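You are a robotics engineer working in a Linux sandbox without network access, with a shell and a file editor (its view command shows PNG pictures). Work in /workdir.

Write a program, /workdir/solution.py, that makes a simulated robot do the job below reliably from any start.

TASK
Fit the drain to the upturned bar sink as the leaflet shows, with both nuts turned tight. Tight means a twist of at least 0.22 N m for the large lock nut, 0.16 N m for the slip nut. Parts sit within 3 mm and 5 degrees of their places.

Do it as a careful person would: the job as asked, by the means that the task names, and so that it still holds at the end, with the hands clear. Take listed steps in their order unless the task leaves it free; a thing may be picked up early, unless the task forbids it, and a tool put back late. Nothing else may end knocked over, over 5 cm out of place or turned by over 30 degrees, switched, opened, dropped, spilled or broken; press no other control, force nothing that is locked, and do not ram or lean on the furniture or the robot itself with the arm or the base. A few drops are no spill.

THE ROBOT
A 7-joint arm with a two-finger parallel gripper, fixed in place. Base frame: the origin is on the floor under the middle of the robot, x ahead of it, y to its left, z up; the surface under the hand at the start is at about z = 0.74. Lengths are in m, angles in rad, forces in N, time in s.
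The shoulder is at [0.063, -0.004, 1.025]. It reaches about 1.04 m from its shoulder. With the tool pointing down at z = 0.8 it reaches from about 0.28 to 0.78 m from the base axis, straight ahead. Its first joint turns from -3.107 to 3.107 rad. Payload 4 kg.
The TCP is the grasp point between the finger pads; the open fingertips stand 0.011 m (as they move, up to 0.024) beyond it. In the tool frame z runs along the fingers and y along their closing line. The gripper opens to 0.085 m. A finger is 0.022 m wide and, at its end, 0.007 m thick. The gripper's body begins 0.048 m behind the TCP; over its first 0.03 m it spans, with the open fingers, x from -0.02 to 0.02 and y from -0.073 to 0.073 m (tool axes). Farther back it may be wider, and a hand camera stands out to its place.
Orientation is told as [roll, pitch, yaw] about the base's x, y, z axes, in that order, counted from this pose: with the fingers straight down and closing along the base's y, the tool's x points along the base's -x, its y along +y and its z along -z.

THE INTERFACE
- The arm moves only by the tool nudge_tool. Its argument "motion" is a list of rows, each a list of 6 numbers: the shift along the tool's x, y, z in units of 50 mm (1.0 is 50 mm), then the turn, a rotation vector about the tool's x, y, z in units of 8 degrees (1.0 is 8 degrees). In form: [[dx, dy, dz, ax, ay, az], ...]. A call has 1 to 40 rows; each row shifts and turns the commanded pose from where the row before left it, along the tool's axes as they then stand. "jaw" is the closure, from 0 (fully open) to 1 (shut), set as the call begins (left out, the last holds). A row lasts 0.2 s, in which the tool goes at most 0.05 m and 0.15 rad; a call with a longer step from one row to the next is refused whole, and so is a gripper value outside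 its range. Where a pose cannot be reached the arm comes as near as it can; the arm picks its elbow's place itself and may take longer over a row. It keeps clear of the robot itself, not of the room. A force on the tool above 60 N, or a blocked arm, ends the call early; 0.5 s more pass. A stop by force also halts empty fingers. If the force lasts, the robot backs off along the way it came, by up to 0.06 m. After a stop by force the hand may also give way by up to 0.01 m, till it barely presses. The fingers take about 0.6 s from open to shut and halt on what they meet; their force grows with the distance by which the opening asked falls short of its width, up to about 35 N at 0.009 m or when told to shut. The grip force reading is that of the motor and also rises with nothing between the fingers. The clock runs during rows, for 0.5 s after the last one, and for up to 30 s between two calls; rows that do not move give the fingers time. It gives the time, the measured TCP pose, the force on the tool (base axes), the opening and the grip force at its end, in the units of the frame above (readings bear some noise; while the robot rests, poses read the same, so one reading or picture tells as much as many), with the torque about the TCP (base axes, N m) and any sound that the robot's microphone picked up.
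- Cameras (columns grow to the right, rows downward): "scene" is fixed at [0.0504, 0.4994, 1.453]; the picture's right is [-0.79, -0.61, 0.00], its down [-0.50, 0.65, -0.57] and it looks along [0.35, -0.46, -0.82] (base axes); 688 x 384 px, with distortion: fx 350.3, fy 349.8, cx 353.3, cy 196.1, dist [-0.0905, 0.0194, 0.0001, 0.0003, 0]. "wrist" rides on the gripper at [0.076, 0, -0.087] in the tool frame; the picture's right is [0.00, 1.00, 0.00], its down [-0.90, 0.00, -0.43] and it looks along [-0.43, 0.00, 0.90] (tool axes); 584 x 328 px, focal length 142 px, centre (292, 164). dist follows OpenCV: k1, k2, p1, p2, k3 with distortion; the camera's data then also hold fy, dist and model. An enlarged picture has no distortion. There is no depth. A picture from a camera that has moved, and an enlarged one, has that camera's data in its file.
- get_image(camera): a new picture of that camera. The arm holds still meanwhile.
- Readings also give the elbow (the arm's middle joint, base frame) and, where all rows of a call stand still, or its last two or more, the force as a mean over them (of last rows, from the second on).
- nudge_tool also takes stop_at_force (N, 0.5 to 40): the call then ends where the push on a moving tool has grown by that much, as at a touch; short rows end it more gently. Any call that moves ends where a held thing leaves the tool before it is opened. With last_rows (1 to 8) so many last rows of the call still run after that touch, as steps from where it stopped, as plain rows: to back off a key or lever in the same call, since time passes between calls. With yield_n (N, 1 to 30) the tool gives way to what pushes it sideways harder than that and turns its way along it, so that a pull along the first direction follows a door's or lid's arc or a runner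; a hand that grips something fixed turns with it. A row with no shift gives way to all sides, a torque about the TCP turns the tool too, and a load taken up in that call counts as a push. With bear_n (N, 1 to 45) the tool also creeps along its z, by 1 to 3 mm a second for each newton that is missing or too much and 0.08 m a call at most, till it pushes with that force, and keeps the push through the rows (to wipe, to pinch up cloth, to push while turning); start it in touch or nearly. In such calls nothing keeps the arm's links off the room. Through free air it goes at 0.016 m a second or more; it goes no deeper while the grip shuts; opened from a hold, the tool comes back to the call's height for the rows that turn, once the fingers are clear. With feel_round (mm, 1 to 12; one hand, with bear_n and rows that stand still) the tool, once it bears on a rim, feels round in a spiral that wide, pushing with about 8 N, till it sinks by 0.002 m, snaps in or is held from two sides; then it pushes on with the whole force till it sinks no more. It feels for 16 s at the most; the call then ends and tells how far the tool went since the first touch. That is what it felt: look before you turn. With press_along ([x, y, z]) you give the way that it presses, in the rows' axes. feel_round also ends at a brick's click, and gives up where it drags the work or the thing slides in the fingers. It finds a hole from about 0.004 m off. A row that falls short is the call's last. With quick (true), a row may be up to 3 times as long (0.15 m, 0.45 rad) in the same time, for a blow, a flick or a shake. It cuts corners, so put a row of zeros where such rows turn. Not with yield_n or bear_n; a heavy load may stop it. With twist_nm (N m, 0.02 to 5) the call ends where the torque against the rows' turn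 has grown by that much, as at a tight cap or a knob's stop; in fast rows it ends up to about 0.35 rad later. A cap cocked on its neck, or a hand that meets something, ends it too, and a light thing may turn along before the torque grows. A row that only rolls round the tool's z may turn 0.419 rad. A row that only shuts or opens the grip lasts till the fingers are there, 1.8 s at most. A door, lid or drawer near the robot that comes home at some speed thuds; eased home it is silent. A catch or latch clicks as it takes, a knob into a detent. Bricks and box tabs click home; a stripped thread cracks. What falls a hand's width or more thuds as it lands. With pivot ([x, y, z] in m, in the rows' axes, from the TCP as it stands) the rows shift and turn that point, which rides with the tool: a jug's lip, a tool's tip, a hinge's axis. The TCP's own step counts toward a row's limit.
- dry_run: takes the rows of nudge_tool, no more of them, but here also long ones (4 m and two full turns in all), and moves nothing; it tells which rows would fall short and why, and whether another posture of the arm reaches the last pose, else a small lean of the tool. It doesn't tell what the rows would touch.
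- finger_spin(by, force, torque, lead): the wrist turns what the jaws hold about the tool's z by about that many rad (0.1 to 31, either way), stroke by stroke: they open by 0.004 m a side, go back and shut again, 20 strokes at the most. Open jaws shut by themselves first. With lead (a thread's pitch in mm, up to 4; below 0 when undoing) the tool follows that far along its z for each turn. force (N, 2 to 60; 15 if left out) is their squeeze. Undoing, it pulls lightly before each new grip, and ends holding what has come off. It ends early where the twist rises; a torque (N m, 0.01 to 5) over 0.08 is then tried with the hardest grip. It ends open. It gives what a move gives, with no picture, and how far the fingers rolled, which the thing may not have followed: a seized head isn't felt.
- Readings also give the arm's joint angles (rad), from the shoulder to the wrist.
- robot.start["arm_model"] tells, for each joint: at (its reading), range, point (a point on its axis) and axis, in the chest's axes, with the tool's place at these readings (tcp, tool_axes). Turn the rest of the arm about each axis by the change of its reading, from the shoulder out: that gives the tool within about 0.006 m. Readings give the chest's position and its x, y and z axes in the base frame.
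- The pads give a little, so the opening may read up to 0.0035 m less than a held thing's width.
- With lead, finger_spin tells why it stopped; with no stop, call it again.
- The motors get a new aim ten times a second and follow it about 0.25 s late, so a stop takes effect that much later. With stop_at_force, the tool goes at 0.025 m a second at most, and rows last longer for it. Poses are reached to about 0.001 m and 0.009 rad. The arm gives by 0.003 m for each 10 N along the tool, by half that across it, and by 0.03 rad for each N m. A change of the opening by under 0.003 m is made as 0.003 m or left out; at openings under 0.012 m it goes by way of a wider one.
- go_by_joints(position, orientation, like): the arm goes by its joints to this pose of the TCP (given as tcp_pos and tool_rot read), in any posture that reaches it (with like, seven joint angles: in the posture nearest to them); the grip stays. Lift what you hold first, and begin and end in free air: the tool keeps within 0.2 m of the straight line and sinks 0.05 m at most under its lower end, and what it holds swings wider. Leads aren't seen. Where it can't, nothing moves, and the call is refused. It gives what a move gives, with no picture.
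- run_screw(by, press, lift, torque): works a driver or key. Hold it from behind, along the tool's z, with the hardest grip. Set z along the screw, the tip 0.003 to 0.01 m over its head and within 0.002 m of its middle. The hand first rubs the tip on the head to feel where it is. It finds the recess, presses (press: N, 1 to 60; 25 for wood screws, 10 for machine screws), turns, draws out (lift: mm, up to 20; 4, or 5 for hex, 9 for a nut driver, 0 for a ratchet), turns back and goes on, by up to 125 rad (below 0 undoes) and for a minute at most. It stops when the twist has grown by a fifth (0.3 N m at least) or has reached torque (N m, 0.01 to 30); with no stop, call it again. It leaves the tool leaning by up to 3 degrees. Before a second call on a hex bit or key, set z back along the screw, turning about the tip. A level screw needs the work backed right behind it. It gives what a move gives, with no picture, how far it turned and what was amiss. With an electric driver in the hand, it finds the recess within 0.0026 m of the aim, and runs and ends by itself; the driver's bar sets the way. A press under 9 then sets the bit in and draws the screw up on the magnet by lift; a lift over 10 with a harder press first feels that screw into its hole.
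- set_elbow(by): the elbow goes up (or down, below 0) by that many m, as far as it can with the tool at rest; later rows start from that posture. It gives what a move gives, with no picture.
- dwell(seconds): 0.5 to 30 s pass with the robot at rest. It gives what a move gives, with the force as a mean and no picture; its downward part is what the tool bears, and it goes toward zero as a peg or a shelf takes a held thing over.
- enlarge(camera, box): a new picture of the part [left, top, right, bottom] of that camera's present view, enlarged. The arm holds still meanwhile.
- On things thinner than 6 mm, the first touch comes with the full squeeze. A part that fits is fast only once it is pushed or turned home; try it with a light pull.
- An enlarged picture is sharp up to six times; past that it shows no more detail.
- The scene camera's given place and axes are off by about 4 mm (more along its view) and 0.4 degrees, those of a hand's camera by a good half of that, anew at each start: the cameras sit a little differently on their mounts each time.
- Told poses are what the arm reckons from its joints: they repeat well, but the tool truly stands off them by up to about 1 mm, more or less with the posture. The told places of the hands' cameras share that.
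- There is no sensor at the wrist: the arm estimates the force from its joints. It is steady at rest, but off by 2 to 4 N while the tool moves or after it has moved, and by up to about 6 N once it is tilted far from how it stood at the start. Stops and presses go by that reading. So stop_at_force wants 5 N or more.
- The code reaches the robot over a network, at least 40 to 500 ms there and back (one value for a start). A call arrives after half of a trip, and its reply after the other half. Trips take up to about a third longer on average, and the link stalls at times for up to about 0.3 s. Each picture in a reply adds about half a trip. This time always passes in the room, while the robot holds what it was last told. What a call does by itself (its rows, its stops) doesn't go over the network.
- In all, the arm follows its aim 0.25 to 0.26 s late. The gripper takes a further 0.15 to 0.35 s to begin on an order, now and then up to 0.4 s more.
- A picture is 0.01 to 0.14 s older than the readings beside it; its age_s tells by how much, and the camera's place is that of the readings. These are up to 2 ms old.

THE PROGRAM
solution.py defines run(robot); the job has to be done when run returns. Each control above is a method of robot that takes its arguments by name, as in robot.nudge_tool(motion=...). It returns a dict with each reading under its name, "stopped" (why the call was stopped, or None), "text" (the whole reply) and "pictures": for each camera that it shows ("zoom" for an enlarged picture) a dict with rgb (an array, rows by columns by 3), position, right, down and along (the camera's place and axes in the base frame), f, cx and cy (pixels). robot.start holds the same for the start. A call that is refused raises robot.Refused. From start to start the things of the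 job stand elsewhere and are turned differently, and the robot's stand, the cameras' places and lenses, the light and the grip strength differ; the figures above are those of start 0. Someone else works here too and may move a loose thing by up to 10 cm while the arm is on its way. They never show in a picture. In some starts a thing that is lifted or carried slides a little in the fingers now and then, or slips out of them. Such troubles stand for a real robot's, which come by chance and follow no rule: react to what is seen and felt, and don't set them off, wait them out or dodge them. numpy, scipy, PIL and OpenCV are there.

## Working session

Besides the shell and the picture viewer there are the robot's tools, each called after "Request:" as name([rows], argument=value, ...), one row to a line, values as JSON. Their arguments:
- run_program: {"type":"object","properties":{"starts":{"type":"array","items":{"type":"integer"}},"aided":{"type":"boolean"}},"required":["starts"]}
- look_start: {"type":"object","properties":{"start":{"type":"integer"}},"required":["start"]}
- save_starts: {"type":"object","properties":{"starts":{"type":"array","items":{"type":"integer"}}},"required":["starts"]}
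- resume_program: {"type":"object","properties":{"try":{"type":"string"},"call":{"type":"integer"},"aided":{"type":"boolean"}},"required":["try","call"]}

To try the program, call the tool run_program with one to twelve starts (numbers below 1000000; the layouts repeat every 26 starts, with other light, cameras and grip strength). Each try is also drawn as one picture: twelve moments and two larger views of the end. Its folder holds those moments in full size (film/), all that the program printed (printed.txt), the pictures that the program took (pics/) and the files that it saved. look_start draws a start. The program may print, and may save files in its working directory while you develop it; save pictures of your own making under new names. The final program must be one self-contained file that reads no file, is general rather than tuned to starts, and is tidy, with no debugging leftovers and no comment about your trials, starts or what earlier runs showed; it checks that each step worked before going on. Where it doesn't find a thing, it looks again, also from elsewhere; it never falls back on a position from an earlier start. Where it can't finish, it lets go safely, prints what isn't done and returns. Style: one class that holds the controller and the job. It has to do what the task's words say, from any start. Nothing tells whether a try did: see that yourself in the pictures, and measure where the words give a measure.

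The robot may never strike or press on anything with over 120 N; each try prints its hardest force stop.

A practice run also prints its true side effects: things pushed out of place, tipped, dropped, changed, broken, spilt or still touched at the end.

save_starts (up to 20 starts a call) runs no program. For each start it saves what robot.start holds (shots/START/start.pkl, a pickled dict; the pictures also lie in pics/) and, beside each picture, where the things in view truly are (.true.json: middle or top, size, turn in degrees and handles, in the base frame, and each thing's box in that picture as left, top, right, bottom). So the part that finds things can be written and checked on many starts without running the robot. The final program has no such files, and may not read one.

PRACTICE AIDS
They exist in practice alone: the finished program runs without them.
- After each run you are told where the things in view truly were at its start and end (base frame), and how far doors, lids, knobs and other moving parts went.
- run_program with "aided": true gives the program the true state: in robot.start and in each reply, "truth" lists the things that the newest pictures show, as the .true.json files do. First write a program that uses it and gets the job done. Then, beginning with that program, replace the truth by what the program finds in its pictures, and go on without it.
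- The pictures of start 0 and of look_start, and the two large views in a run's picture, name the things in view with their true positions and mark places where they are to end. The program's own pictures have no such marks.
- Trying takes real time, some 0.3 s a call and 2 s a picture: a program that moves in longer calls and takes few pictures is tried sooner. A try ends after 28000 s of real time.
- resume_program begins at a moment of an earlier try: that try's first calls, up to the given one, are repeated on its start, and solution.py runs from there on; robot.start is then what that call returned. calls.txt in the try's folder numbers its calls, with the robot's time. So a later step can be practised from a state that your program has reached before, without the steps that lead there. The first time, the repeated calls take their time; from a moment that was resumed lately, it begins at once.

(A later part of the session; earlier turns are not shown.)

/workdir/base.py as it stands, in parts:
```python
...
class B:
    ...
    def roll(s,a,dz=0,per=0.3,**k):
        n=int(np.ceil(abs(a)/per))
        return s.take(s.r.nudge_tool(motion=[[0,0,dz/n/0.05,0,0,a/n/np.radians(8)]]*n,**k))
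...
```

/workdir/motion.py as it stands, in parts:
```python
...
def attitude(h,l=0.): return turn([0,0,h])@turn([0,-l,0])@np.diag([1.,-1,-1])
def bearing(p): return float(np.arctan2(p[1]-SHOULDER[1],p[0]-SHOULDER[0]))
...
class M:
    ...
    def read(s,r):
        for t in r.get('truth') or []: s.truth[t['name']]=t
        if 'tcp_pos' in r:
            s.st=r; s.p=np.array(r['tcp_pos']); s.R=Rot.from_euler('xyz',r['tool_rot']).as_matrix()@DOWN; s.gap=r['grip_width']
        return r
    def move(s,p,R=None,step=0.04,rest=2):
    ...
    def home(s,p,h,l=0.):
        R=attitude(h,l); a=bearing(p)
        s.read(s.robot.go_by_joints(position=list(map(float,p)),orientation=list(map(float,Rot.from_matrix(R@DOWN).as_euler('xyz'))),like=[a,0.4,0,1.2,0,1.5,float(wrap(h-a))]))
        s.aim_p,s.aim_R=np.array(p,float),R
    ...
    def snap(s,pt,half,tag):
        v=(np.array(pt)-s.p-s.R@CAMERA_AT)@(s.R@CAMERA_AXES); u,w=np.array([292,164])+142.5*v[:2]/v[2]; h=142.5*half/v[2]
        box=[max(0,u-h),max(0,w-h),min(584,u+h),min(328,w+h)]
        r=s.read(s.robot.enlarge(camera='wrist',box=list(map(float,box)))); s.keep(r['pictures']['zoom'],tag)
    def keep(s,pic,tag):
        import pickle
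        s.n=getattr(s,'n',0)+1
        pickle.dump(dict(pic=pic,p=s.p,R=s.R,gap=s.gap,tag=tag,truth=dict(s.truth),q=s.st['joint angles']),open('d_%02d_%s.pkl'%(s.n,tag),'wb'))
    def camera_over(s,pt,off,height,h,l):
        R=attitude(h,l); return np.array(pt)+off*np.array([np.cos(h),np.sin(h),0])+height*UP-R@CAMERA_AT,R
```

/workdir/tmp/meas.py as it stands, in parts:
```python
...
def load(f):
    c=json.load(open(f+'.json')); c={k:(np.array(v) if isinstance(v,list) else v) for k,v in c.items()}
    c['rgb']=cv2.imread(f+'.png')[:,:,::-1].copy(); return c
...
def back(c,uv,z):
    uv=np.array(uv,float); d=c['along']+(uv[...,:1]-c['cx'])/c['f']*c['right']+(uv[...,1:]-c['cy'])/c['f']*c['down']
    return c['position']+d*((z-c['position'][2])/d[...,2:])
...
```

View /workdir/tmp/hand.png

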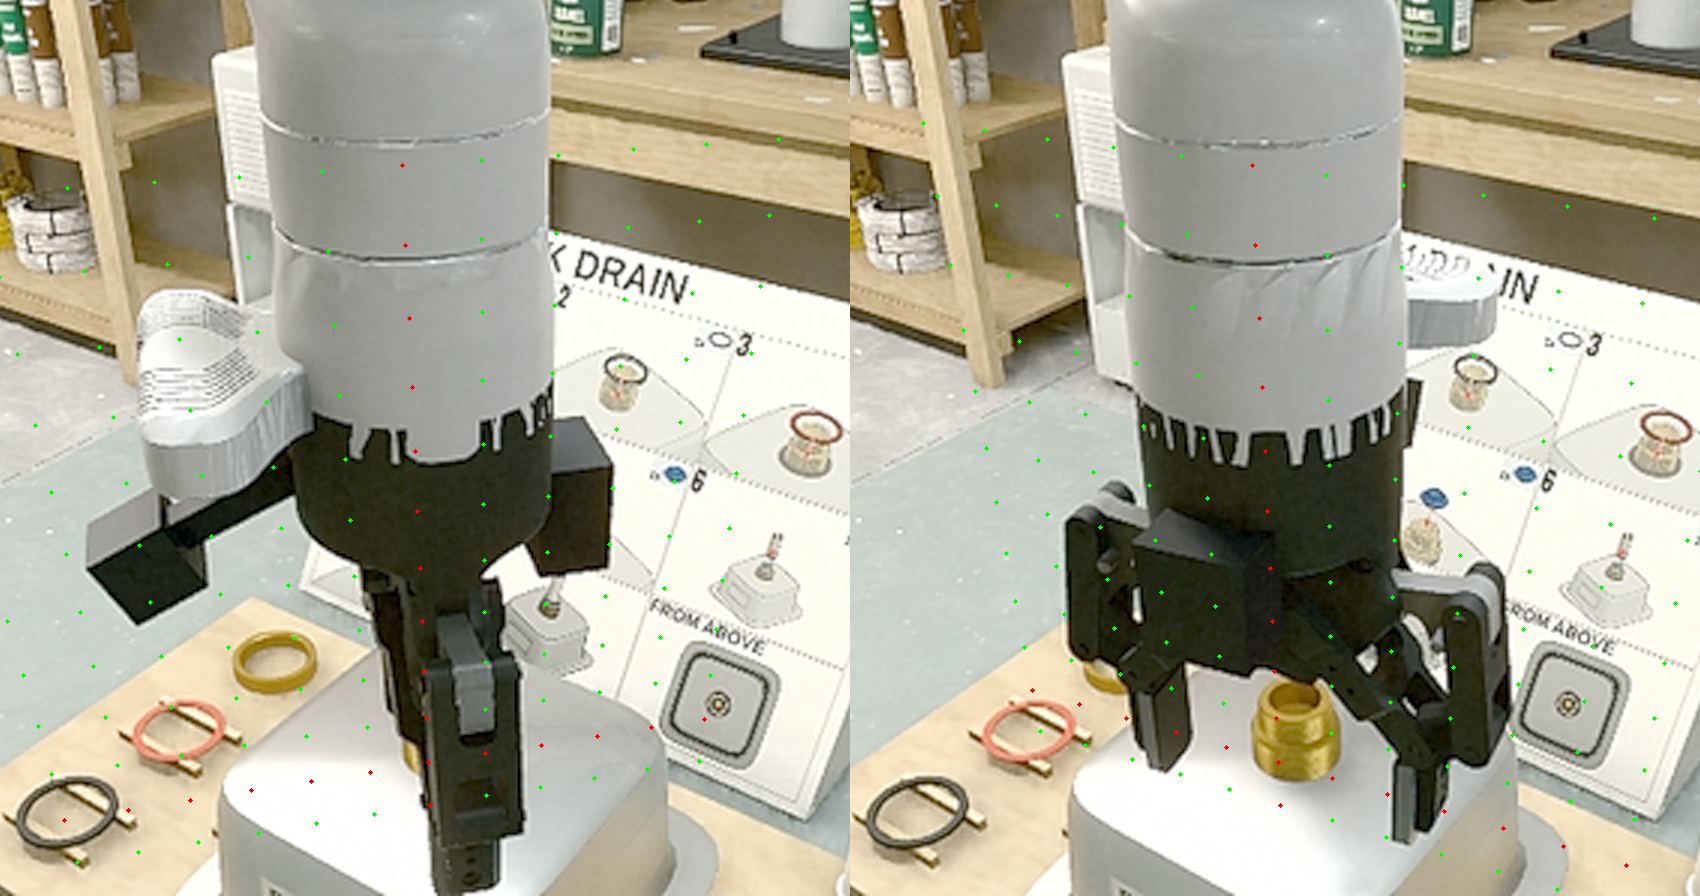

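```bash
cd /workdir
cat > e2.py <<'E'
def run(robot):
    b=M(robot)
    b.move([b.p[0],b.p[1],1.2]); b.home([0.5,0,1.17],0,0.445)
    b.keep(b.read(robot.get_image(camera='wrist'))['pictures']['wrist'],'lookout')
    T=dict(b.truth); S=np.array(T['upturned bar sink']['centre']); S[2]=0.891; a=bearing(S)
    u=np.array(T['fiber ring']['centre'])-S; u[2]=0; u/=np.linalg.norm(u)
    p,R=b.camera_over(S,0,0.33,a,0.445); b.move(p,R)
    b.keep(b.read(robot.get_image(camera='wrist'))['pictures']['wrist'],'above')
    def up():
        if abs(b.st['joint angles'][2])>0.1:
            q=b.st['joint angles']; b.read(robot.set_elbow(by=0.3)); print('elbow',q,b.st['joint angles'],np.round(b.p-b.aim_p,4))
    for sgn in (1,-1):
        W=S+sgn*0.23*u; W[2]=0.76
        p,R=b.camera_over(W,-0.03,0.36,bearing(W),0.445); b.move(p,R); up(); b.snap(W,0.19,'wing')
    if not CLOSE: return
    b.move([0.55,S[1],1.05],attitude(a)); up()
    for h,l,z in ((0,0,0.03),(0,0,0.11),(1.5,0,0.03),(0,0.45,0.03),(0,0.45,0.13),(-1.5,0,0.03),(0,-0.3,0.02)):
        R=attitude(a+h,l); b.move(S+[0,0,z]-0.02*R[:,0]-0.02*R[:,2],R); up(); b.snap(S-[0,0,0.015],0.036,'drain')
    for n in ('rubber gasket','fiber ring','large lock nut','collared washer','slip nut','flanged tailpiece'):
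        c=np.array(T[n]['centre']); top=T[n]['foot_top_z'][1]; r=bearing(c); far=n.startswith('flang')
        for k,(l,z,x) in enumerate(((0.45,0.012,0.02),(0.45,0.11,0.02),(0.2,0.012,0.0),(0,0.012,-0.02))):
            R=attitude(r,l); q=np.array([c[0],c[1],top+z])-x*R[:,0]-0.02*R[:,2]
            if np.linalg.norm(q-0.309*R[:,2]-SHOULDER)>0.725: continue
            if k==0: b.move([b.p[0],b.p[1],0.96],attitude(bearing(b.p),0.45)); b.move([q[0],q[1],0.96],R); up()
            b.move(q,R); b.snap(c,0.05 if far else 0.036,n.split()[-1] if 'nut' not in n else n.split()[-2])
CLOSE=True
E
cat motion.py e2.py > solution.py; sed -n 1,40p shots/19/pics/*scene.true.json | head -c 900
```

```text
{"time_s": 0.0, "things": [{"name": "rubber gasket", "centre": [0.515, 0.165, 0.764], "size": [0.059, 0.059, 0.004], "yaw": -90.0, "tilt": 0, "foot_top_z": [0.762, 0.766], "box": [309, 65, 325, 78]}, {"name": "fiber ring", "centre": [0.605, 0.165, 0.763], "size": [0.059, 0.059, 0.002], "yaw": -90.0, "tilt": 0, "foot_top_z": [0.762, 0.764], "box": [332, 59, 348, 71]}, {"name": "collared washer", "centre": [0.648, -0.329, 0.761], "size": [0.037, 0.037, 0.014], "yaw": 180.0, "tilt": 0, "foot_top_z": [0.754, 0.768], "box": [401, 172, 413, 183]}, {"name": "flanged tailpiece", "centre": [0.628, -0.245, 0.791], "size": [0.037, 0.037, 0.075], "yaw": 32.0, "tilt": 0, "foot_top_z": [0.754, 0.829], "box": [384, 142, 399, 163]}, {"name": "large lock nut", "centre": [0.728, 0.167, 0.76], "size": [0.058, 0.058, 0.012], "yaw": 63.0, "tilt": 0, "foot_top_z": [0.754, 0.766], "box": [363, 49, 378, 63]}, {
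```

Request:
run_program(starts=[45,51,37], aided=true)

```text
start 45: the program ran to its end; ended at 122 s after 95 calls; force stops 0; side effects: none; picture: runs/019_start45/film.png
truly, at the start (base frame, m): rubber gasket middle [0.515, 0.165, 0.764], turned -90.0 degrees; fiber ring middle [0.605, 0.165, 0.763], turned -90.0 degrees; collared washer middle [0.648, -0.329, 0.761], turned 180.0 degrees; flanged tailpiece middle [0.628, -0.245, 0.791], turned 32.0 degrees; large lock nut middle [0.728, 0.167, 0.76], turned 63.0 degrees; slip nut middle [0.52, -0.336, 0.761], turned -107.0 degrees; upturned bar sink middle [0.605, -0.05, 0.822], turned -90.0 degrees
truly, at the end (base frame, m): rubber gasket middle [0.515, 0.165, 0.764], turned -90.0 degrees; fiber ring middle [0.605, 0.165, 0.763], turned -90.0 degrees; collared washer middle [0.648, -0.329, 0.761], turned 180.0 degrees; flanged tailpiece middle [0.627, -0.244, 0.791], turned 33.0 degrees; large lock nut middle [0.728, 0.167, 0.76], turned 63.0 degrees; slip nut middle [0.52, -0.336, 0.761], turned -107.0 degrees; upturned bar sink middle [0.605, -0.05, 0.822], turned -90.0 degrees; sink drain board middle [0.605, -0.05, 0.752], turned -90.0 degrees; scrap tray middle [0.6, -0.495, 0.753], turned -90.0 degrees; leaflet middle [0.882, -0.09, 0.873], turned -90.0 degrees
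elbow [0.093, 0.26, -0.284, 1.796, 0.141, 0.658, -0.127] [0.091, 0.26, -0.284, 1.796, 0.141, 0.658, -0.127] [ 0.0001  0.0001 -0.0001]
elbow [-0.173, 0.449, -0.115, 1.271, 0.051, 1.424, -0.031] [-0.173, 0.449, -0.115, 1.271, 0.051, 1.422, -0.031] [-0.0003  0.0003 -0.0004]
elbow [-0.154, 0.602, -0.101, 1.372, 0.063, 1.169, -0.049] [-0.154, 0.602, -0.101, 1.372, 0.063, 1.169, -0.049] [-0.0005 -0.0001 -0.0003]
elbow [-0.15, 0.546, -0.101, 1.201, 0.054, 1.395, -0.038] [-0.15, 0.546, -0.101, 1.201, 0.054, 1.395, -0.038] [ 0.0001 -0.0002  0.0004]
elbow [-0.356, 0.688, -0.426, 1.278, 0.286, 1.237, 1.326] [-0.272, 0.663, -0.265, 1.283, 0.176, 1.22, 1.403] [ 0.      0.0001 -0.0006]
elbow [-0.017, 0.365, 0.105, 1.934, -0.12, 0.396, 0.119] [-0.017, 0.365, 0.103, 1.934, -0.12, 0.396, 0.119] [-0.0001  0.0004 -0.    ]
elbow [0.016, 0.232, 0.14, 1.751, -0.068, 0.712, 0.066] [0.016, 0.23, 0.14, 1.752, -0.068, 0.71, 0.066] [-0.      0.0005 -0.0002]
elbow [0.199, 0.667, 0.471, 1.302, -0.3, 1.243, -1.311] [0.11, 0.649, 0.302, 1.297, -0.192, 1.223, -1.389] [ 0.0002  0.0002 -0.0004]
elbow [0.148, 0.199, -0.227, 2.061, 0.117, 0.438, -0.112] [0.148, 0.199, -0.227, 2.061, 0.117, 0.438, -0.11] [-0.0004 -0.0003  0.0004]
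elbow [0.157, 0.374, -0.176, 1.81, 0.14, 0.517, -0.115] [0.157, 0.374, -0.176, 1.81, 0.14, 0.515, -0.115] [ 0.0001 -0.0001  0.0002]
SHORT 0.01739902321487649 time: 92.6
tcp_pos: [0.628, -0.3191, 0.8061]
tool_rot: [-0.031, 0.461, 2.62]
force: [-1.8, -2.2, 19.9]
mean force: [-1.23, -1.93, 19.85]
moment: [1.21, -0.13, 0.15]
grip_width: 0.0865
finger_force: 3.1
joint angles: [-0.536, 0.806, -0.009, 1.6, -0.11, 0.276, 0.115]
elbow: [0.3181, -0.1599, 1.3162]
joints allow a turn about the tool's z of: [4.014, -4.014]
chest position: [-0.0005, 0.0001, 1.0249]
chest axes: [[1.0, 0.0, 0.0005], [0.0, 1.0, -0.0001], [-0.0005, 0.0001, 1.0]]
SHORT 0.01795698555289507 time: 94.5
tcp_pos: [0.6232, -0.3104, 0.8703]
tool_rot: [0.028, 0.443, 2.643]
force: [0.6, -0.1, -0.2]
mean force: [0.49, -0.46, -0.18]
moment: [0.01, -0.01, -0.04]
grip_width: 0.0853
finger_force: 0.1
joint angles: [-0.426, 0.688, 0.105, 1.573, -0.082, 0.442, 0.052]
elbow: [0.302, -0.1158, 1.349]
joints allow a turn about the tool's z of: [3.84, -3.84]
chest position: [-0.0001, 0.0, 1.0249]
chest axes: [[1.0, 0.0, 0.0], [0.0, 1.0, 0.0], [0.0, 0.0, 1.0]]
elbow [-0.539, 0.363, 0.124, 1.815, -0.093, 0.518, 0.086] [-0.539, 0.363, 0.124, 1.813, -0.093, 0.518, 0.086] [0.0007 0.     0.0005]

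start 51: the program ran to its end; ended at 118 s after 93 calls; force stops 0; side effects: none; picture: runs/019_start51/film.png
truly, at the start (base frame, m): rubber gasket middle [0.515, 0.265, 0.764], turned -90.0 degrees; fiber ring middle [0.605, 0.265, 0.763], turned -90.0 degrees; collared washer middle [0.519, -0.114, 0.761], turned 3.0 degrees; flanged tailpiece middle [0.663, -0.118, 0.791], turned -92.0 degrees; large lock nut middle [0.708, 0.237, 0.76], turned 102.0 degrees; slip nut middle [0.59, -0.187, 0.761], turned 35.0 degrees; upturned bar sink middle [0.605, 0.05, 0.822], turned -90.0 degrees
truly, at the end (base frame, m): rubber gasket middle [0.515, 0.265, 0.764], turned -90.0 degrees; fiber ring middle [0.605, 0.265, 0.763], turned -90.0 degrees; collared washer middle [0.519, -0.114, 0.761], turned 3.0 degrees; flanged tailpiece middle [0.663, -0.118, 0.791], turned -92.0 degrees; large lock nut middle [0.708, 0.237, 0.76], turned 102.0 degrees; slip nut middle [0.59, -0.187, 0.761], turned 35.0 degrees; upturned bar sink middle [0.606, 0.051, 0.822], turned -90.0 degrees; sink drain board middle [0.605, 0.05, 0.752], turned -90.0 degrees; leaflet middle [0.88, 0.076, 0.873], turned -92.0 degrees; scrap tray middle [0.6, -0.395, 0.753], turned -90.0 degrees
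elbow [0.237, 0.347, -0.314, 1.679, 0.185, 0.693, -0.154] [0.237, 0.347, -0.314, 1.679, 0.185, 0.693, -0.152] [-0.     -0.0003  0.    ]
elbow [0.016, 0.447, -0.141, 1.272, 0.065, 1.422, -0.061] [0.014, 0.447, -0.141, 1.274, 0.065, 1.421, -0.061] [-0.0008 -0.0002  0.0002]
elbow [-0.003, 0.609, -0.161, 1.363, 0.101, 1.18, -0.077] [-0.003, 0.609, -0.161, 1.363, 0.101, 1.18, -0.077] [-0.0004 -0.0003  0.0004]
elbow [0.0, 0.553, -0.162, 1.194, 0.087, 1.403, -0.063] [0.0, 0.553, -0.162, 1.194, 0.087, 1.403, -0.063] [ 0.     -0.0001 -0.0001]
elbow [-0.202, 0.698, -0.485, 1.274, 0.323, 1.25, 1.299] [-0.15, 0.679, -0.38, 1.278, 0.251, 1.234, 1.349] [-0.0005  0.0006  0.0002]
elbow [0.312, 0.653, 0.34, 1.299, -0.216, 1.229, -1.37] [0.312, 0.653, 0.34, 1.299, -0.216, 1.229, -1.37] [-0.0006 -0.     -0.0001]
elbow [0.384, 0.284, -0.176, 1.943, 0.119, 0.468, -0.11] [0.382, 0.284, -0.176, 1.943, 0.119, 0.468, -0.108] [-0.0002  0.0002  0.0003]
elbow [0.349, 0.447, -0.145, 1.684, 0.12, 0.569, -0.098] [0.349, 0.445, -0.145, 1.686, 0.122, 0.569, -0.098] [-0.0003  0.0007  0.0006]
elbow [0.284, 0.618, -0.106, 1.384, 0.103, 0.691, -0.072] [0.286, 0.616, -0.106, 1.386, 0.103, 0.691, -0.072] [-0.     -0.0001  0.0003]

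start 37: the program ran to its end; ended at 134 s after 91 calls; force stops 0; side effects: none; picture: runs/019_start37/film.png
truly, at the start (base frame, m): rubber gasket middle [0.515, 0.065, 0.764], turned -90.0 degrees; fiber ring middle [0.605, 0.065, 0.763], turned -90.0 degrees; collared washer middle [0.691, -0.405, 0.761], turned 73.0 degrees; flanged tailpiece middle [0.694, -0.323, 0.791], turned 60.0 degrees; large lock nut middle [0.695, 0.065, 0.76], turned -90.0 degrees; slip nut middle [0.591, -0.408, 0.761], turned 115.0 degrees; upturned bar sink middle [0.605, -0.15, 0.822], turned -90.0 degrees; sink drain board middle [0.605, -0.15, 0.752], turned -90.0 degrees
truly, at the end (base frame, m): rubber gasket middle [0.515, 0.065, 0.764], turned -90.0 degrees; fiber ring middle [0.605, 0.065, 0.763], turned -90.0 degrees; collared washer middle [0.648, -0.393, 0.761], turned 78.0 degrees; flanged tailpiece middle [0.694, -0.315, 0.791], turned 57.0 degrees; large lock nut middle [0.695, 0.065, 0.76], turned -90.0 degrees; slip nut middle [0.591, -0.408, 0.761], turned 115.0 degrees; upturned bar sink middle [0.605, -0.15, 0.822], turned -90.0 degrees; sink drain board middle [0.605, -0.15, 0.752], turned -90.0 degrees; leaflet middle [0.884, -0.201, 0.873], turned -91.0 degrees; scrap tray middle [0.6, -0.595, 0.753], turned -90.0 degrees
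elbow [-0.267, 0.225, -0.492, 1.861, 0.206, 0.646, -0.183] [-0.267, 0.227, -0.492, 1.859, 0.204, 0.646, -0.182] [-0.0002 -0.      0.0005]
elbow [-0.75, 0.45, -0.206, 1.506, 0.145, 0.752, -0.108] [-0.75, 0.45, -0.206, 1.508, 0.145, 0.752, -0.108] [-0.0007 -0.0004  0.0001]
elbow [-0.483, 0.52, -0.328, 1.178, 0.161, 1.47, -0.091] [-0.483, 0.52, -0.328, 1.178, 0.161, 1.47, -0.091] [-0.0004  0.0002  0.    ]
elbow [-0.433, 0.665, -0.295, 1.285, 0.19, 1.222, -0.138] [-0.265, 0.639, 0.01, 1.293, -0.009, 1.21, 0.009] [-0.0002 -0.      0.0003]
elbow [-0.468, 0.712, -0.319, 1.199, 0.218, 1.264, 1.389] [-0.34, 0.688, -0.066, 1.208, 0.045, 1.248, 1.506] [-0.0003  0.0003 -0.0001]
elbow [-0.075, 0.403, 0.267, 1.88, -0.283, 0.436, 0.258] [-0.075, 0.403, 0.267, 1.88, -0.283, 0.436, 0.258] [-0.0004 -0.0002 -0.    ]
elbow [-0.007, 0.276, 0.346, 1.7, -0.171, 0.74, 0.148] [-0.007, 0.276, 0.346, 1.7, -0.171, 0.738, 0.148] [-0.0003  0.0004  0.0003]
elbow [0.098, 0.744, 0.661, 1.223, -0.442, 1.321, -1.229] [-0.073, 0.695, 0.309, 1.215, -0.204, 1.267, -1.391] [-0.      0.0006  0.0001]
elbow [-0.075, 0.148, -0.239, 2.124, 0.091, 0.426, -0.086] [-0.077, 0.15, -0.239, 2.124, 0.089, 0.426, -0.084] [-0.0001  0.0007  0.0005]
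elbow [-0.066, 0.337, -0.234, 1.869, 0.168, 0.499, -0.148] [-0.066, 0.335, -0.234, 1.871, 0.168, 0.499, -0.148] [-0.0003  0.0008  0.0006]
elbow [0.003, 0.511, -0.145, 1.578, 0.131, 0.607, -0.103] [0.003, 0.51, -0.145, 1.58, 0.131, 0.607, -0.103] [-0.      0.0003  0.0007]
SHORT 0.01518858847372443 time: 105.4
tcp_pos: [0.6711, -0.3921, 0.8042]
tool_rot: [-0.042, 0.464, 2.559]
force: [-4.1, -0.2, 17.6]
mean force: [-4.1, -0.56, 17.23]
moment: [1.17, -0.6, 0.15]
grip_width: 0.0856
finger_force: 1.0
joint angles: [-0.611, 0.941, -0.038, 1.29, -0.037, 0.449, 0.052]
elbow: [0.335, -0.1989, 1.273]
joints allow a turn about the tool's z of: [3.84, -3.84]
chest position: [-0.0005, 0.0002, 1.0248]
chest axes: [[1.0, 0.0, 0.0005], [0.0, 1.0, -0.0002], [-0.0005, 0.0002, 1.0]]
SHORT 0.016334179005090505 time: 107.6
tcp_pos: [0.6685, -0.3861, 0.8716]
tool_rot: [0.037, 0.433, 2.581]
force: [1.6, 1.4, 0.7]
mean force: [1.21, 1.48, 1.07]
moment: [-0.19, 0.12, -0.12]
grip_width: 0.0853
finger_force: 0.1
joint angles: [-0.52, 0.846, 0.058, 1.227, -0.005, 0.637, -0.016]
elbow: [0.3309, -0.161, 1.3032]
joints allow a turn about the tool's z of: [3.665, -3.665]
chest position: [0.0, 0.0, 1.0248]
chest axes: [[1.0, 0.0, 0.0], [0.0, 1.0, 0.0], [0.0, 0.0, 1.0]]
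```

```bash
cd /workdir && cat > tmp/dsheet.py <<'E'
import cv2,pickle,numpy as np,sys
out,cols,h=sys.argv[1],int(sys.argv[2]),int(sys.argv[3]); ims=[]
for f in sys.argv[4:]:
    im=np.ascontiguousarray(pickle.load(open(f,'rb'))['pic']['rgb'][:,:,::-1]); im=cv2.resize(im,(int(im.shape[1]*h/im.shape[0]),h),interpolation=cv2.INTER_AREA if im.shape[0]>h else cv2.INTER_CUBIC)
    cv2.putText(im,f.split('/')[-2][9:]+' '+f.split('/')[-1][2:-4],(4,14),0,0.45,(0,255,255),1); ims.append(im)
while len(ims)%cols: ims.append(np.zeros_like(ims[0]))
cv2.imwrite(out,np.vstack([np.hstack(ims[i:i+cols]) for i in range(0,len(ims),cols)]))
E
python3 tmp/dsheet.py tmp/s1.png 4 280 runs/019_start*/d_0[1-4]*.pkl; python3 tmp/dsheet.py tmp/s2.png 4 270 runs/019_start51/d_*{washer,slip,tailpiece,lock}.pkl
```

```text
(no output)
```

View /workdir/tmp/s1.png

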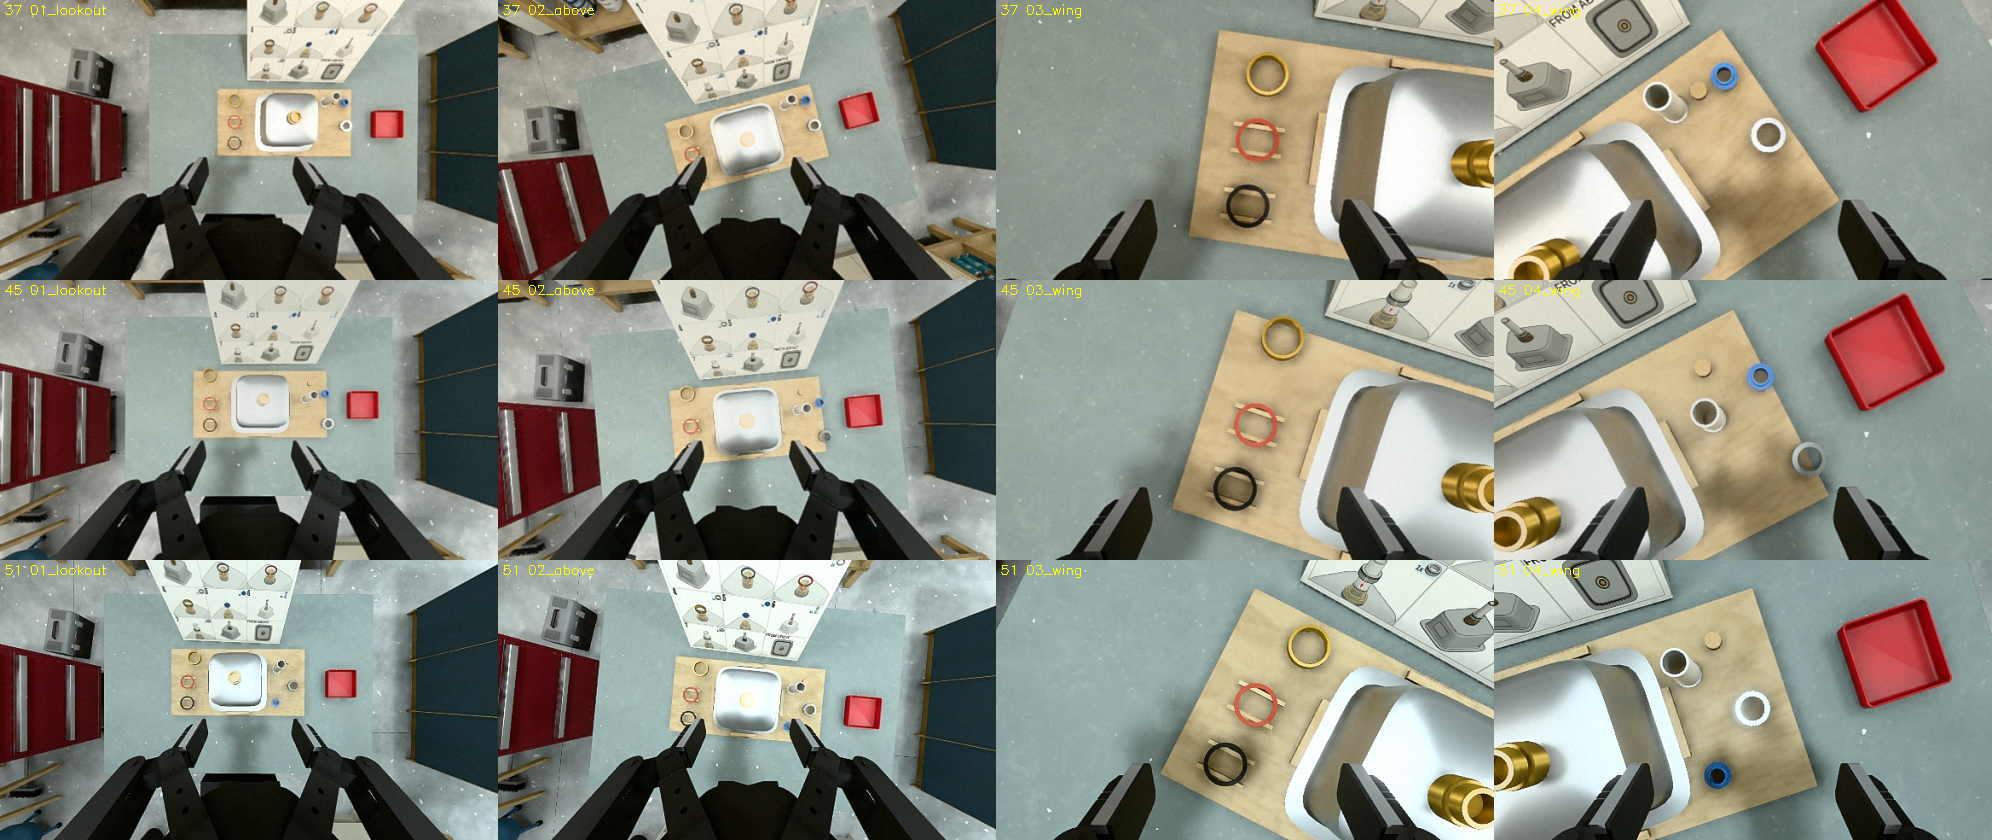

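View /workdir/tmp/s2.png

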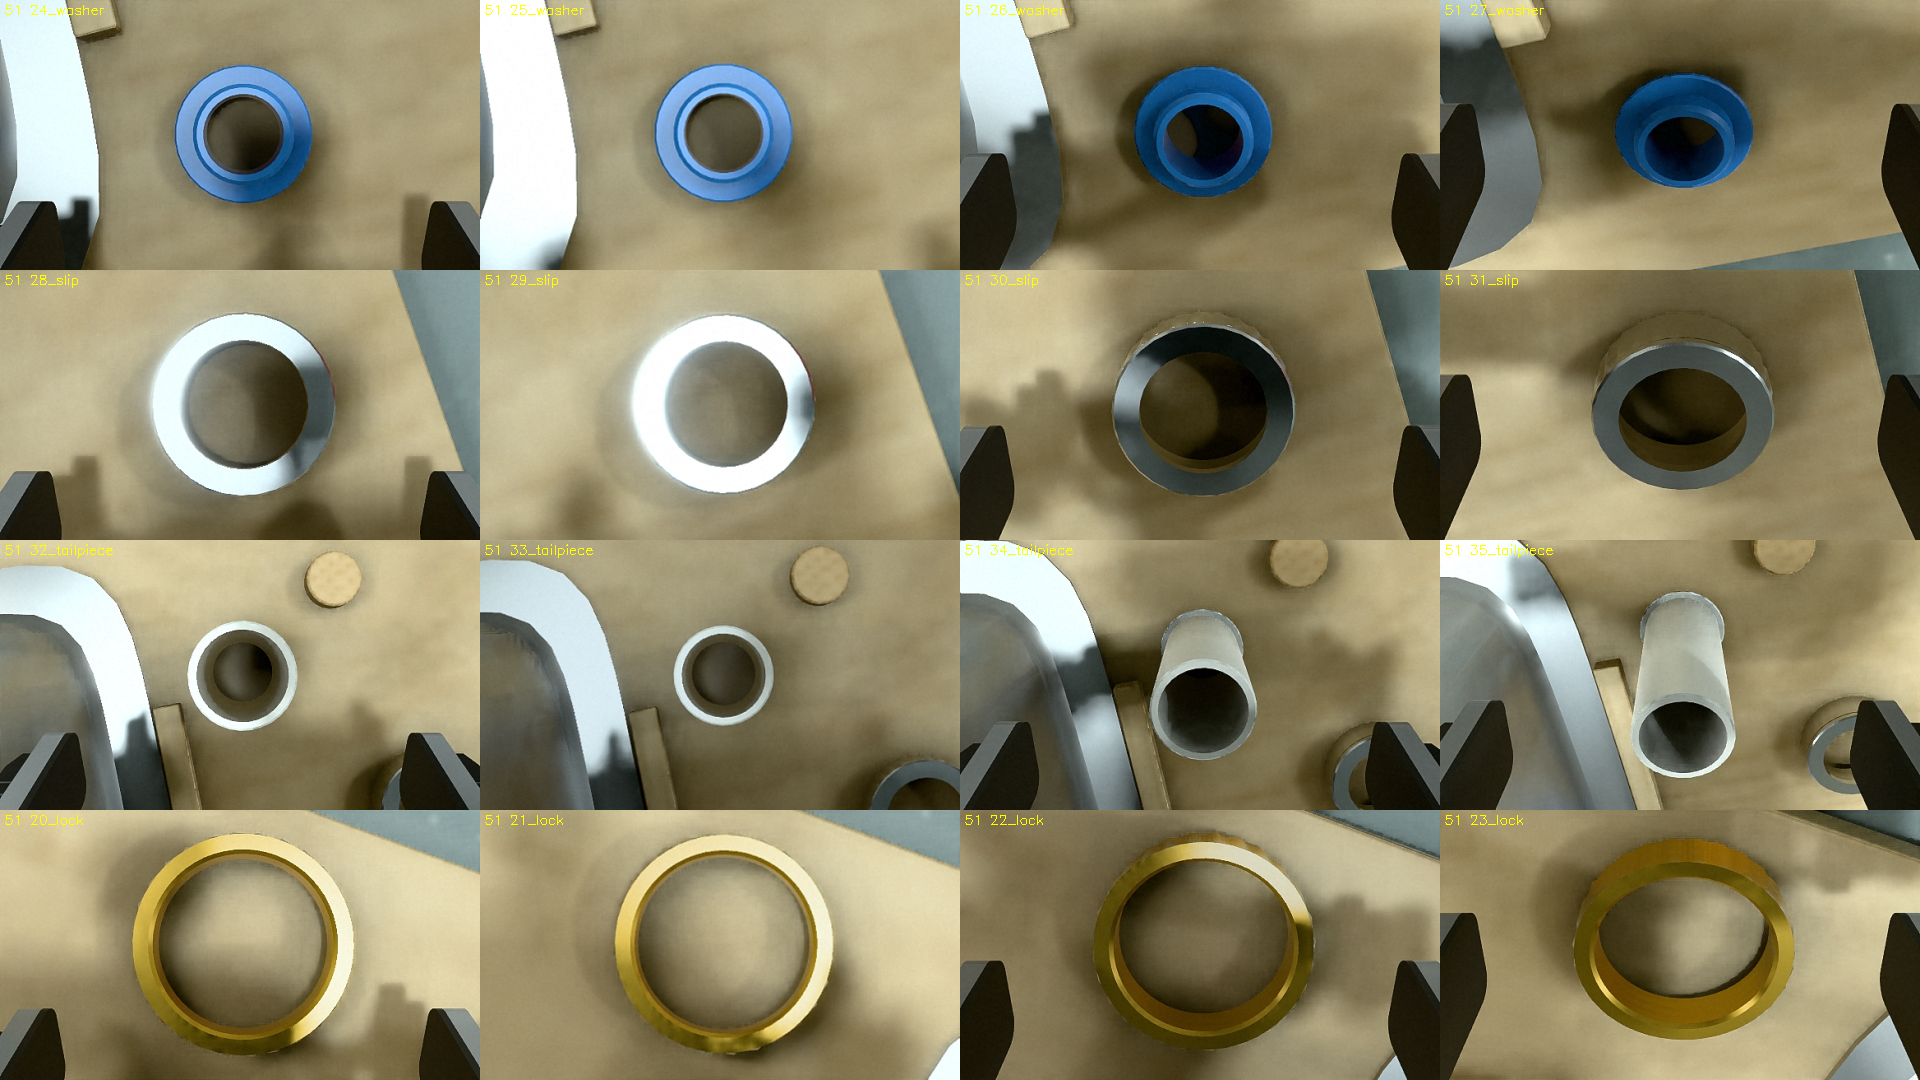

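```bash
mkdir -p /workdir/src && cd /workdir && cat > src/head.py <<'E'
from types import SimpleNamespace

import cv2
import numpy as np
from scipy.spatial.transform import Rotation

MM = 0.001
UP = np.array([0.0, 0.0, 1.0])


def unit(v):
    return v / np.linalg.norm(v, axis=-1, keepdims=True)


def turn(vector):
    return Rotation.from_rotvec(vector).as_matrix()


def tilt(start, end):
    """The shortest rotation that takes one unit vector to another."""
    normal = np.cross(start, end)
    sine = np.linalg.norm(normal)
    return turn(normal / max(sine, 1e-9) * np.arctan2(sine, start @ end))


def grid(*axes):
    return np.stack(np.meshgrid(*axes), -1).reshape(-1, len(axes))


def span(half, step):
    count = int(round(half / step))
    return np.arange(-count, count + 1) * step


def turned_part(name, profile, **traits):
    """A solid of revolution from its (radius, height) corners in mm, listed anticlockwise."""
    corners = np.array(profile, float)
    height = corners[:, 1].max()
    corners[:, 1] -= height / 2
    ahead = unit(np.roll(corners, -1, 0) - corners)
    normals = np.stack([ahead[:, 1], -ahead[:, 0]], 1)
    section = np.zeros((1200, 500), np.uint8)
    cv2.fillPoly(section, [np.round(corners * 10 + [0, 600]).astype(np.int32)], 1)
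    return SimpleNamespace(name=name, corners=corners * MM, outward=unit(normals + np.roll(normals, 1, 0)),
                           section=section > 0, height=height * MM, radius=corners[:, 0].max() * MM, **traits)
E
cat > src/vision.py <<'E'
    # ---------------------------------------------------------------- seeing

    @staticmethod
    def project(view, points):
        seen = (points - view.eye) @ view.axes.T
        return view.centre + view.f * seen[..., :2] / np.maximum(seen[..., 2:], 0.01)

    @staticmethod
    def sample(image, pixels):
        """Bilinear samples of an image at a 2-d array of pixel positions; zero outside it."""
        return cv2.remap(image, pixels.astype(np.float32), None, cv2.INTER_LINEAR)

    @staticmethod
    def prepare(view):
        """Add the colour gradients and the thin edges, as unit vectors of doubled angle."""
        smooth = cv2.GaussianBlur(view.rgb.astype(np.float32), (0, 0), 0.8)
        view.gx, view.gy = (cv2.Sobel(smooth, cv2.CV_32F, *order) / 8 for order in ((1, 0), (0, 1)))
        thin = cv2.Canny(*((g * 16).astype(np.int16) for g in (view.gx, view.gy)), 24, 48, L2gradient=True)
        doubled = np.stack([(view.gx ** 2 - view.gy ** 2).sum(2), 2 * (view.gx * view.gy).sum(2)], -1)
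        view.lines = unit(doubled + 1e-6) * (thin > 0)[..., None]
        return view

    @staticmethod
    def within(part, pose, points):
        offset = points - pose[0]
        z = offset @ pose[1]
        r = np.sqrt(np.maximum((offset ** 2).sum(-1) - z ** 2, 0))
        return part.section[np.clip(z * 1e4 + 600.5, 0, 1199).astype(int), np.minimum(r * 1e4 + 0.5, 499).astype(int)]

    def outline(self, view, part, pose, others=(), count=60):
        """Points and tangents of those edges of a part that the camera can see."""
        centre, axis = pose
        frame = tilt(UP, axis) if axis[2] > -0.9 else np.diag([1.0, -1.0, -1.0]) @ tilt(UP, axis * [1, -1, -1])
        eye = frame.T @ (view.eye - centre)
        index, angle = grid(np.arange(len(part.corners)), np.linspace(0, 2 * np.pi, count, endpoint=False)).T
        profile = np.hstack([part.corners, part.outward])[index.astype(int)]
        flank = np.zeros(len(angle), bool)
        for (r, low), (same, high) in zip(part.corners, part.corners[1:]):
            if r == same and high - low > 0.03 and np.hypot(*eye[:2]) > 1.3 * r:
                z, side = grid(np.linspace(low, high, count // 2), [-1, 1]).T
                profile = np.vstack([profile, np.stack([0 * z + r, z, 0 * z + 1, 0 * z], 1)])
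                angle = np.append(angle, np.arctan2(eye[1], eye[0]) + side * np.arccos(r / np.hypot(*eye[:2])))
                flank = np.append(flank, side != 0)
        radial = np.stack([np.cos(angle), np.sin(angle), 0 * angle], 1) @ frame.T
        points = centre + profile[:, :1] * radial + profile[:, 1:2] * axis
        tangents = np.where(flank[:, None], axis, np.cross(axis, radial))
        clear = points + 0.2 * MM * (profile[:, 2:3] * radial + profile[:, 3:] * axis)
        rays = clear[:, None] + unit(view.eye - clear)[:, None] * SIGHT_STEPS[:, None]
        hidden = self.within(part, pose, rays).any(1) | self.behind_hand(view, points)
        for other, other_pose in others:
            hidden |= self.within(other, other_pose, rays).any(1)
        pixels = self.project(view, points)
        hidden |= (pixels < 3).any(1) | (pixels > np.array(view.rgb.shape[1::-1]) - 4).any(1)
        return points[~hidden], tangents[~hidden]

    def behind_hand(self, view, points):
        """Which points the fingers hide from the camera."""
        eye, ends = (view.eye - view.p) @ view.R, (points - view.p) @ view.R
        hidden = np.zeros(len(points), bool)
        for side in (-1, 1):
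            inner = view.gap / 2 - 0.5 * MM
            box = np.array([[-0.012, side * inner, -0.06], [0.012, side * (inner + 0.012), self.tip(view.gap)]])
            cuts = (box[:, None] - eye) / (ends - eye + 1e-9)
            hidden |= cuts.min(0).max(1) < np.minimum(cuts.max(0).min(1), 1)
        return hidden

    def normals(self, view, points, tangents):
        along = unit(self.project(view, points + tangents * MM) - self.project(view, points) + 1e-9)
        return along[:, ::-1] * [-1, 1]

    def agreement(self, view, points, tangents, shifts, tolerance):
        """For each shift of an outline, the share of it that lies on picture edges running its way."""
        if len(points) < 20:
            return np.zeros(len(shifts))
        blur = max(0.8, tolerance * view.f / ((points.mean(0) - view.eye) @ view.axes[2]))
        lines = cv2.GaussianBlur(view.lines, (0, 0), blur) * (2.5 * blur)
        nx, ny = self.normals(view, points, tangents).T
        doubled = np.stack([nx ** 2 - ny ** 2, 2 * nx * ny], 1)
        scores = []
        for some in np.array_split(shifts, len(shifts) // 4000 + 1):
            found = self.sample(lines, self.project(view, points + some[:, None]))
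            scores.append(np.clip((found * doubled).sum(2), -0.5, 1).mean(1))
        return np.concatenate(scores)

    def nearest_edges(self, view, points, normals, window):
        """Distance in pixels along each normal to the likeliest picture edge, and whether there is one."""
        steps = np.linspace(-window, window, 25)
        pixels = self.project(view, points)[:, None] + steps[:, None] * normals[:, None]
        gx, gy = self.sample(view.gx, pixels), self.sample(view.gy, pixels)
        across = np.linalg.norm(gx * normals[:, None, :1] + gy * normals[:, None, 1:], axis=2)
        square = across ** 2 > 0.85 * (gx ** 2 + gy ** 2).sum(2)
        before, here, after = across[:, :-2], across[:, 1:-1], across[:, 2:]
        peak = (here >= before) & (here > after) & (here > 2) & square[:, 1:-1]
        merit = peak * np.sqrt(here) * np.exp(-2 * (steps[1:-1] / window) ** 2)
        best = np.arange(len(points)), merit.argmax(1)
        vertex = 0.5 * (before - after)[best] / np.minimum((before - 2 * here + after)[best], -1e-6)
        return steps[1:-1][best[1]] + np.clip(vertex, -0.5, 0.5) * (steps[1] - steps[0]), peak[best]

    def refine(self, view, part, pose, others=(), level=False, upright=False):
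        """Fit a part's pose to the picture's edges, keeping its height or axis if told to.

        Gives the pose and the share of the outline that was found."""
        centre, axis = pose
        pixel = ((centre - view.eye) @ view.axes[2]) / view.f
        stiffness = np.diag([1e4, 1e4, 1e12 if level else 1e4] + [1e10 if upright else 30.0] * 3)
        share = 0.0
        for window in (1.5, 1.5, 1.0, 1.0, 0.7, 0.6, 0.6):
            points, tangents = self.outline(view, part, (centre, axis), others, count=90)
            if len(points) < 30:
                return pose, 0.0
            normals = self.normals(view, points, tangents)
            window = max(window * MM / pixel, 2.0)
            miss, found = self.nearest_edges(view, points, normals, window)
            pixels = self.project(view, points)
            slide = np.stack([((self.project(view, points + d) - pixels) * normals).sum(1)
                              for d in np.eye(3) * 1e-5], 1) / 1e-5
            jacobian = np.hstack([slide, np.cross(points - centre, slide)])
            step = np.zeros(6)
            for _ in range(3):
                weighted = jacobian.T * found / (1 + ((miss - jacobian @ step) / (0.25 * window)) ** 2)
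                step = np.linalg.solve(weighted @ jacobian + stiffness, weighted @ miss)
            centre, axis = centre + step[:3], turn(step[3:]) @ axis
            share = np.mean(found * np.exp(-((miss - jacobian @ step) / max(1.0, 0.3 * MM / pixel)) ** 2))
        return (centre, axis), float(share)
E
cat > tmp/vis.py <<'E'
import pickle,glob,sys,time
src=open('/workdir/src/head.py').read()+'''
SIGHT_STEPS=0.3*MM+0.09*np.linspace(0,1,48)**2
class V:
    @staticmethod
    def tip(gap): return np.interp(gap,[0,.02,.037,.047,.06,.07,.085],[.0243,.024,.0228,.0214,.0195,.0165,.011])
'''+open('/workdir/src/vision.py').read()
exec(src)
v=V()
def load(f,cal=None):
    d=pickle.load(open(f,'rb')); c=d['pic']
    w=SimpleNamespace(rgb=c['rgb'],eye=np.array(c['position']),axes=np.array([c['right'],c['down'],c['along']]),f=c['f'],centre=np.array([c['cx'],c['cy']]),p=d['p'],R=d['R'],gap=d['gap'],truth=d['truth'],tag=d['tag'],file=f)
    if cal is not None: w.eye=w.eye+w.R@cal[:3]; w.axes=w.axes@turn(w.R@cal[3:]).T
    return v.prepare(w)
def draw(w,part,pose,text='',others=()):
    im=cv2.resize(np.ascontiguousarray(w.rgb[:,:,::-1]),None,fx=2,fy=2,interpolation=cv2.INTER_CUBIC)
    P,T=v.outline(w,part,pose,others)
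    for u in v.project(w,P): cv2.circle(im,tuple(np.round((u*2+0.5)*8).astype(int).tolist()),8,(255,0,255),-1,cv2.LINE_AA,3)
    cv2.putText(im,text,(260,24),0,0.7,(0,255,255),2); return im
def sheet(out,ims,cols,crop=(250,918),h=None):
    ims=[i[:,crop[0]:crop[1]] for i in ims] if crop else list(ims)
    if h: ims=[cv2.resize(i,(int(i.shape[1]*h/i.shape[0]),h),interpolation=cv2.INTER_AREA) for i in ims]
    while len(ims)%cols: ims.append(np.zeros_like(ims[0]))
    cv2.imwrite(out,np.vstack([np.hstack(ims[i:i+cols]) for i in range(0,len(ims),cols)]))
PROFILES=dict(
 gasket=[(23.5,0),(29.5,0),(29.5,4),(23.5,4)],
 ring=[(23.5,0),(29.5,0),(29.5,2),(23.5,2)],
 lock=[(23.3,0),(28.7,0),(28.7,12),(24.5,12),(23.3,10.8)],
 washer=[(10.5,0),(13,0),(13,6),(18.5,6),(18.5,8),(13,8),(13,13),(12,14),(10.5,14)],
 tailpiece=[(13.5,0),(18.5,0),(18.5,2),(16,2),(16,75),(13.5,75)],
 slip=[(19.75,0),(23.8,0),(23.8,14),(23,15),(16.6,15),(16.6,11),(19.75,11)],
 drain=[(0.1,0),(22.5,0),(22.5,21),(21.5,22),(19,22),(19,36),(18.3,37),(13.5,37),(13.5,20),(0.1,20)])
NAMES=dict(gasket='rubber gasket',ring='fiber ring',lock='large lock nut',washer='collared washer',tailpiece='flanged tailpiece',slip='slip nut',drain='upturned bar sink')
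def truth(w,tag=None):
    tag=tag or w.tag; t=w.truth[NAMES[tag]]; c=np.array(t['centre'],float)
    c[2]=sum(t['foot_top_z'])/2 if tag!='drain' else 0.891-0.0185
    return c
def coarse(w,part,c,others=()):
    P,T=v.outline(w,part,(c,UP),others); S=grid(span(0.005,0.0005),span(0.005,0.0005),span(0.004,0.002))
    s=v.agreement(w,P,T,S,0.0004); return c+S[s.argmax()],s.max()
E
cat > tmp/t1.py <<'E'
from vis import *
ims=[]
for f in sorted(glob.glob('../runs/019_start51/d_*.pkl'))[4:]:
    w=load(f); part=turned_part(w.tag,PROFILES[w.tag]); c=truth(w); t=time.time()
    c0,s=coarse(w,part,c); (c1,a),sh=v.refine(w,part,(c0,UP),upright=True)
    print(f[-18:],'%.2f %.2f'%(s,sh),np.round(w.R.T@(c1-c)*1e3,2),'%.2fs'%(time.time()-t))
    if f.split('d_')[-1][:2] in('05','11','15','19','23','27','31','35','08'): ims.append(draw(w,part,(c1,a)))
sheet('s1.png',ims,3)
E
cd tmp && python3 t1.py; python3 -c "
import pickle;d=pickle.load(open('../runs/019_start51/d_05_drain.pkl','rb'));print(d['truth']['large lock nut'],{k:v for k,v in d['pic'].items() if k!='rgb'})"
```

```text
t51/d_05_drain.pkl 0.61 0.40 [-0.1   1.22  1.03] 0.17s
t51/d_06_drain.pkl 0.66 0.46 [-0.25  1.33  0.05] 0.13s
t51/d_07_drain.pkl 0.60 0.43 [-0.39  0.15  1.4 ] 0.12s
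t51/d_08_drain.pkl 0.79 0.66 [-0.08  1.14 -0.43] 0.13s
t51/d_09_drain.pkl 0.80 0.59 [ 0.34  1.48 -1.38] 0.12s
t51/d_10_drain.pkl 0.61 0.41 [0.73 1.09 1.  ] 0.10s
t51/d_11_drain.pkl 0.64 0.41 [-0.23  1.07  2.05] 0.10s
51/d_12_gasket.pkl 0.87 0.60 [-1.11  0.97  1.39] 0.05s
51/d_13_gasket.pkl 0.89 0.72 [-1.27  1.17  1.79] 0.05s
51/d_14_gasket.pkl 0.85 0.69 [-0.83  0.75  1.74] 0.05s
51/d_15_gasket.pkl 0.78 0.65 [-0.82  0.94  1.87] 0.05s
rt51/d_16_ring.pkl 0.92 0.74 [-1.03  0.8   1.4 ] 0.05s
rt51/d_17_ring.pkl 0.90 0.78 [-1.06  1.31  1.14] 0.05s
rt51/d_18_ring.pkl 0.89 0.77 [-0.8   0.74  1.42] 0.05s
rt51/d_19_ring.pkl 0.85 0.64 [-0.76  0.96  1.66] 0.05s
rt51/d_20_lock.pkl 0.84 0.64 [-0.82  1.01  0.54] 0.07s
rt51/d_21_lock.pkl 0.94 0.66 [-0.85  1.    1.05] 0.07s
rt51/d_22_lock.pkl 0.86 0.65 [-0.88  1.14  1.1 ] 0.07s
rt51/d_23_lock.pkl 0.82 0.60 [-0.65  1.12  1.46] 0.06s
51/d_24_washer.pkl 0.91 0.86 [-0.43  1.19  1.32] 0.10s
51/d_25_washer.pkl 0.88 0.75 [-0.69  1.53  0.86] 0.09s
51/d_26_washer.pkl 0.89 0.75 [-0.58  1.36  1.62] 0.09s
51/d_27_washer.pkl 0.80 0.61 [-0.46  1.29  1.48] 0.09s
rt51/d_28_slip.pkl 0.86 0.55 [-1.28  1.64  2.86] 0.07s
rt51/d_29_slip.pkl 0.77 0.53 [-2.35  2.25  4.52] 0.06s
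rt51/d_30_slip.pkl 0.89 0.73 [-1.22  1.37  2.31] 0.07s
rt51/d_31_slip.pkl 0.84 0.69 [-1.2   1.39  2.09] 0.07s
d_32_tailpiece.pkl 0.91 0.93 [-0.62  1.31  1.65] 0.06s
d_33_tailpiece.pkl 0.91 0.91 [-1.27  1.78  2.3 ] 0.06s
d_34_tailpiece.pkl 0.82 0.76 [-0.62  1.28  1.36] 0.08s
d_35_tailpiece.pkl 0.82 0.68 [-0.39  1.43  1.38] 0.07s
{'name': 'large lock nut', 'centre': [0.708, 0.237, 0.76], 'size': [0.058, 0.058, 0.012], 'yaw': 102.0, 'tilt': 0, 'foot_top_z': [0.754, 0.766]} {'position': array([0.66  , 0.0546, 1.0277]), 'right': array([ 0.0905, -0.9959,  0.0022]), 'down': array([-0.898 , -0.0806,  0.4325]), 'along': array([-0.4306, -0.041 , -0.9016]), 'f': 732.6, 'cx': 293.8, 'cy': 235.5, 'age_s': 0.019}
```

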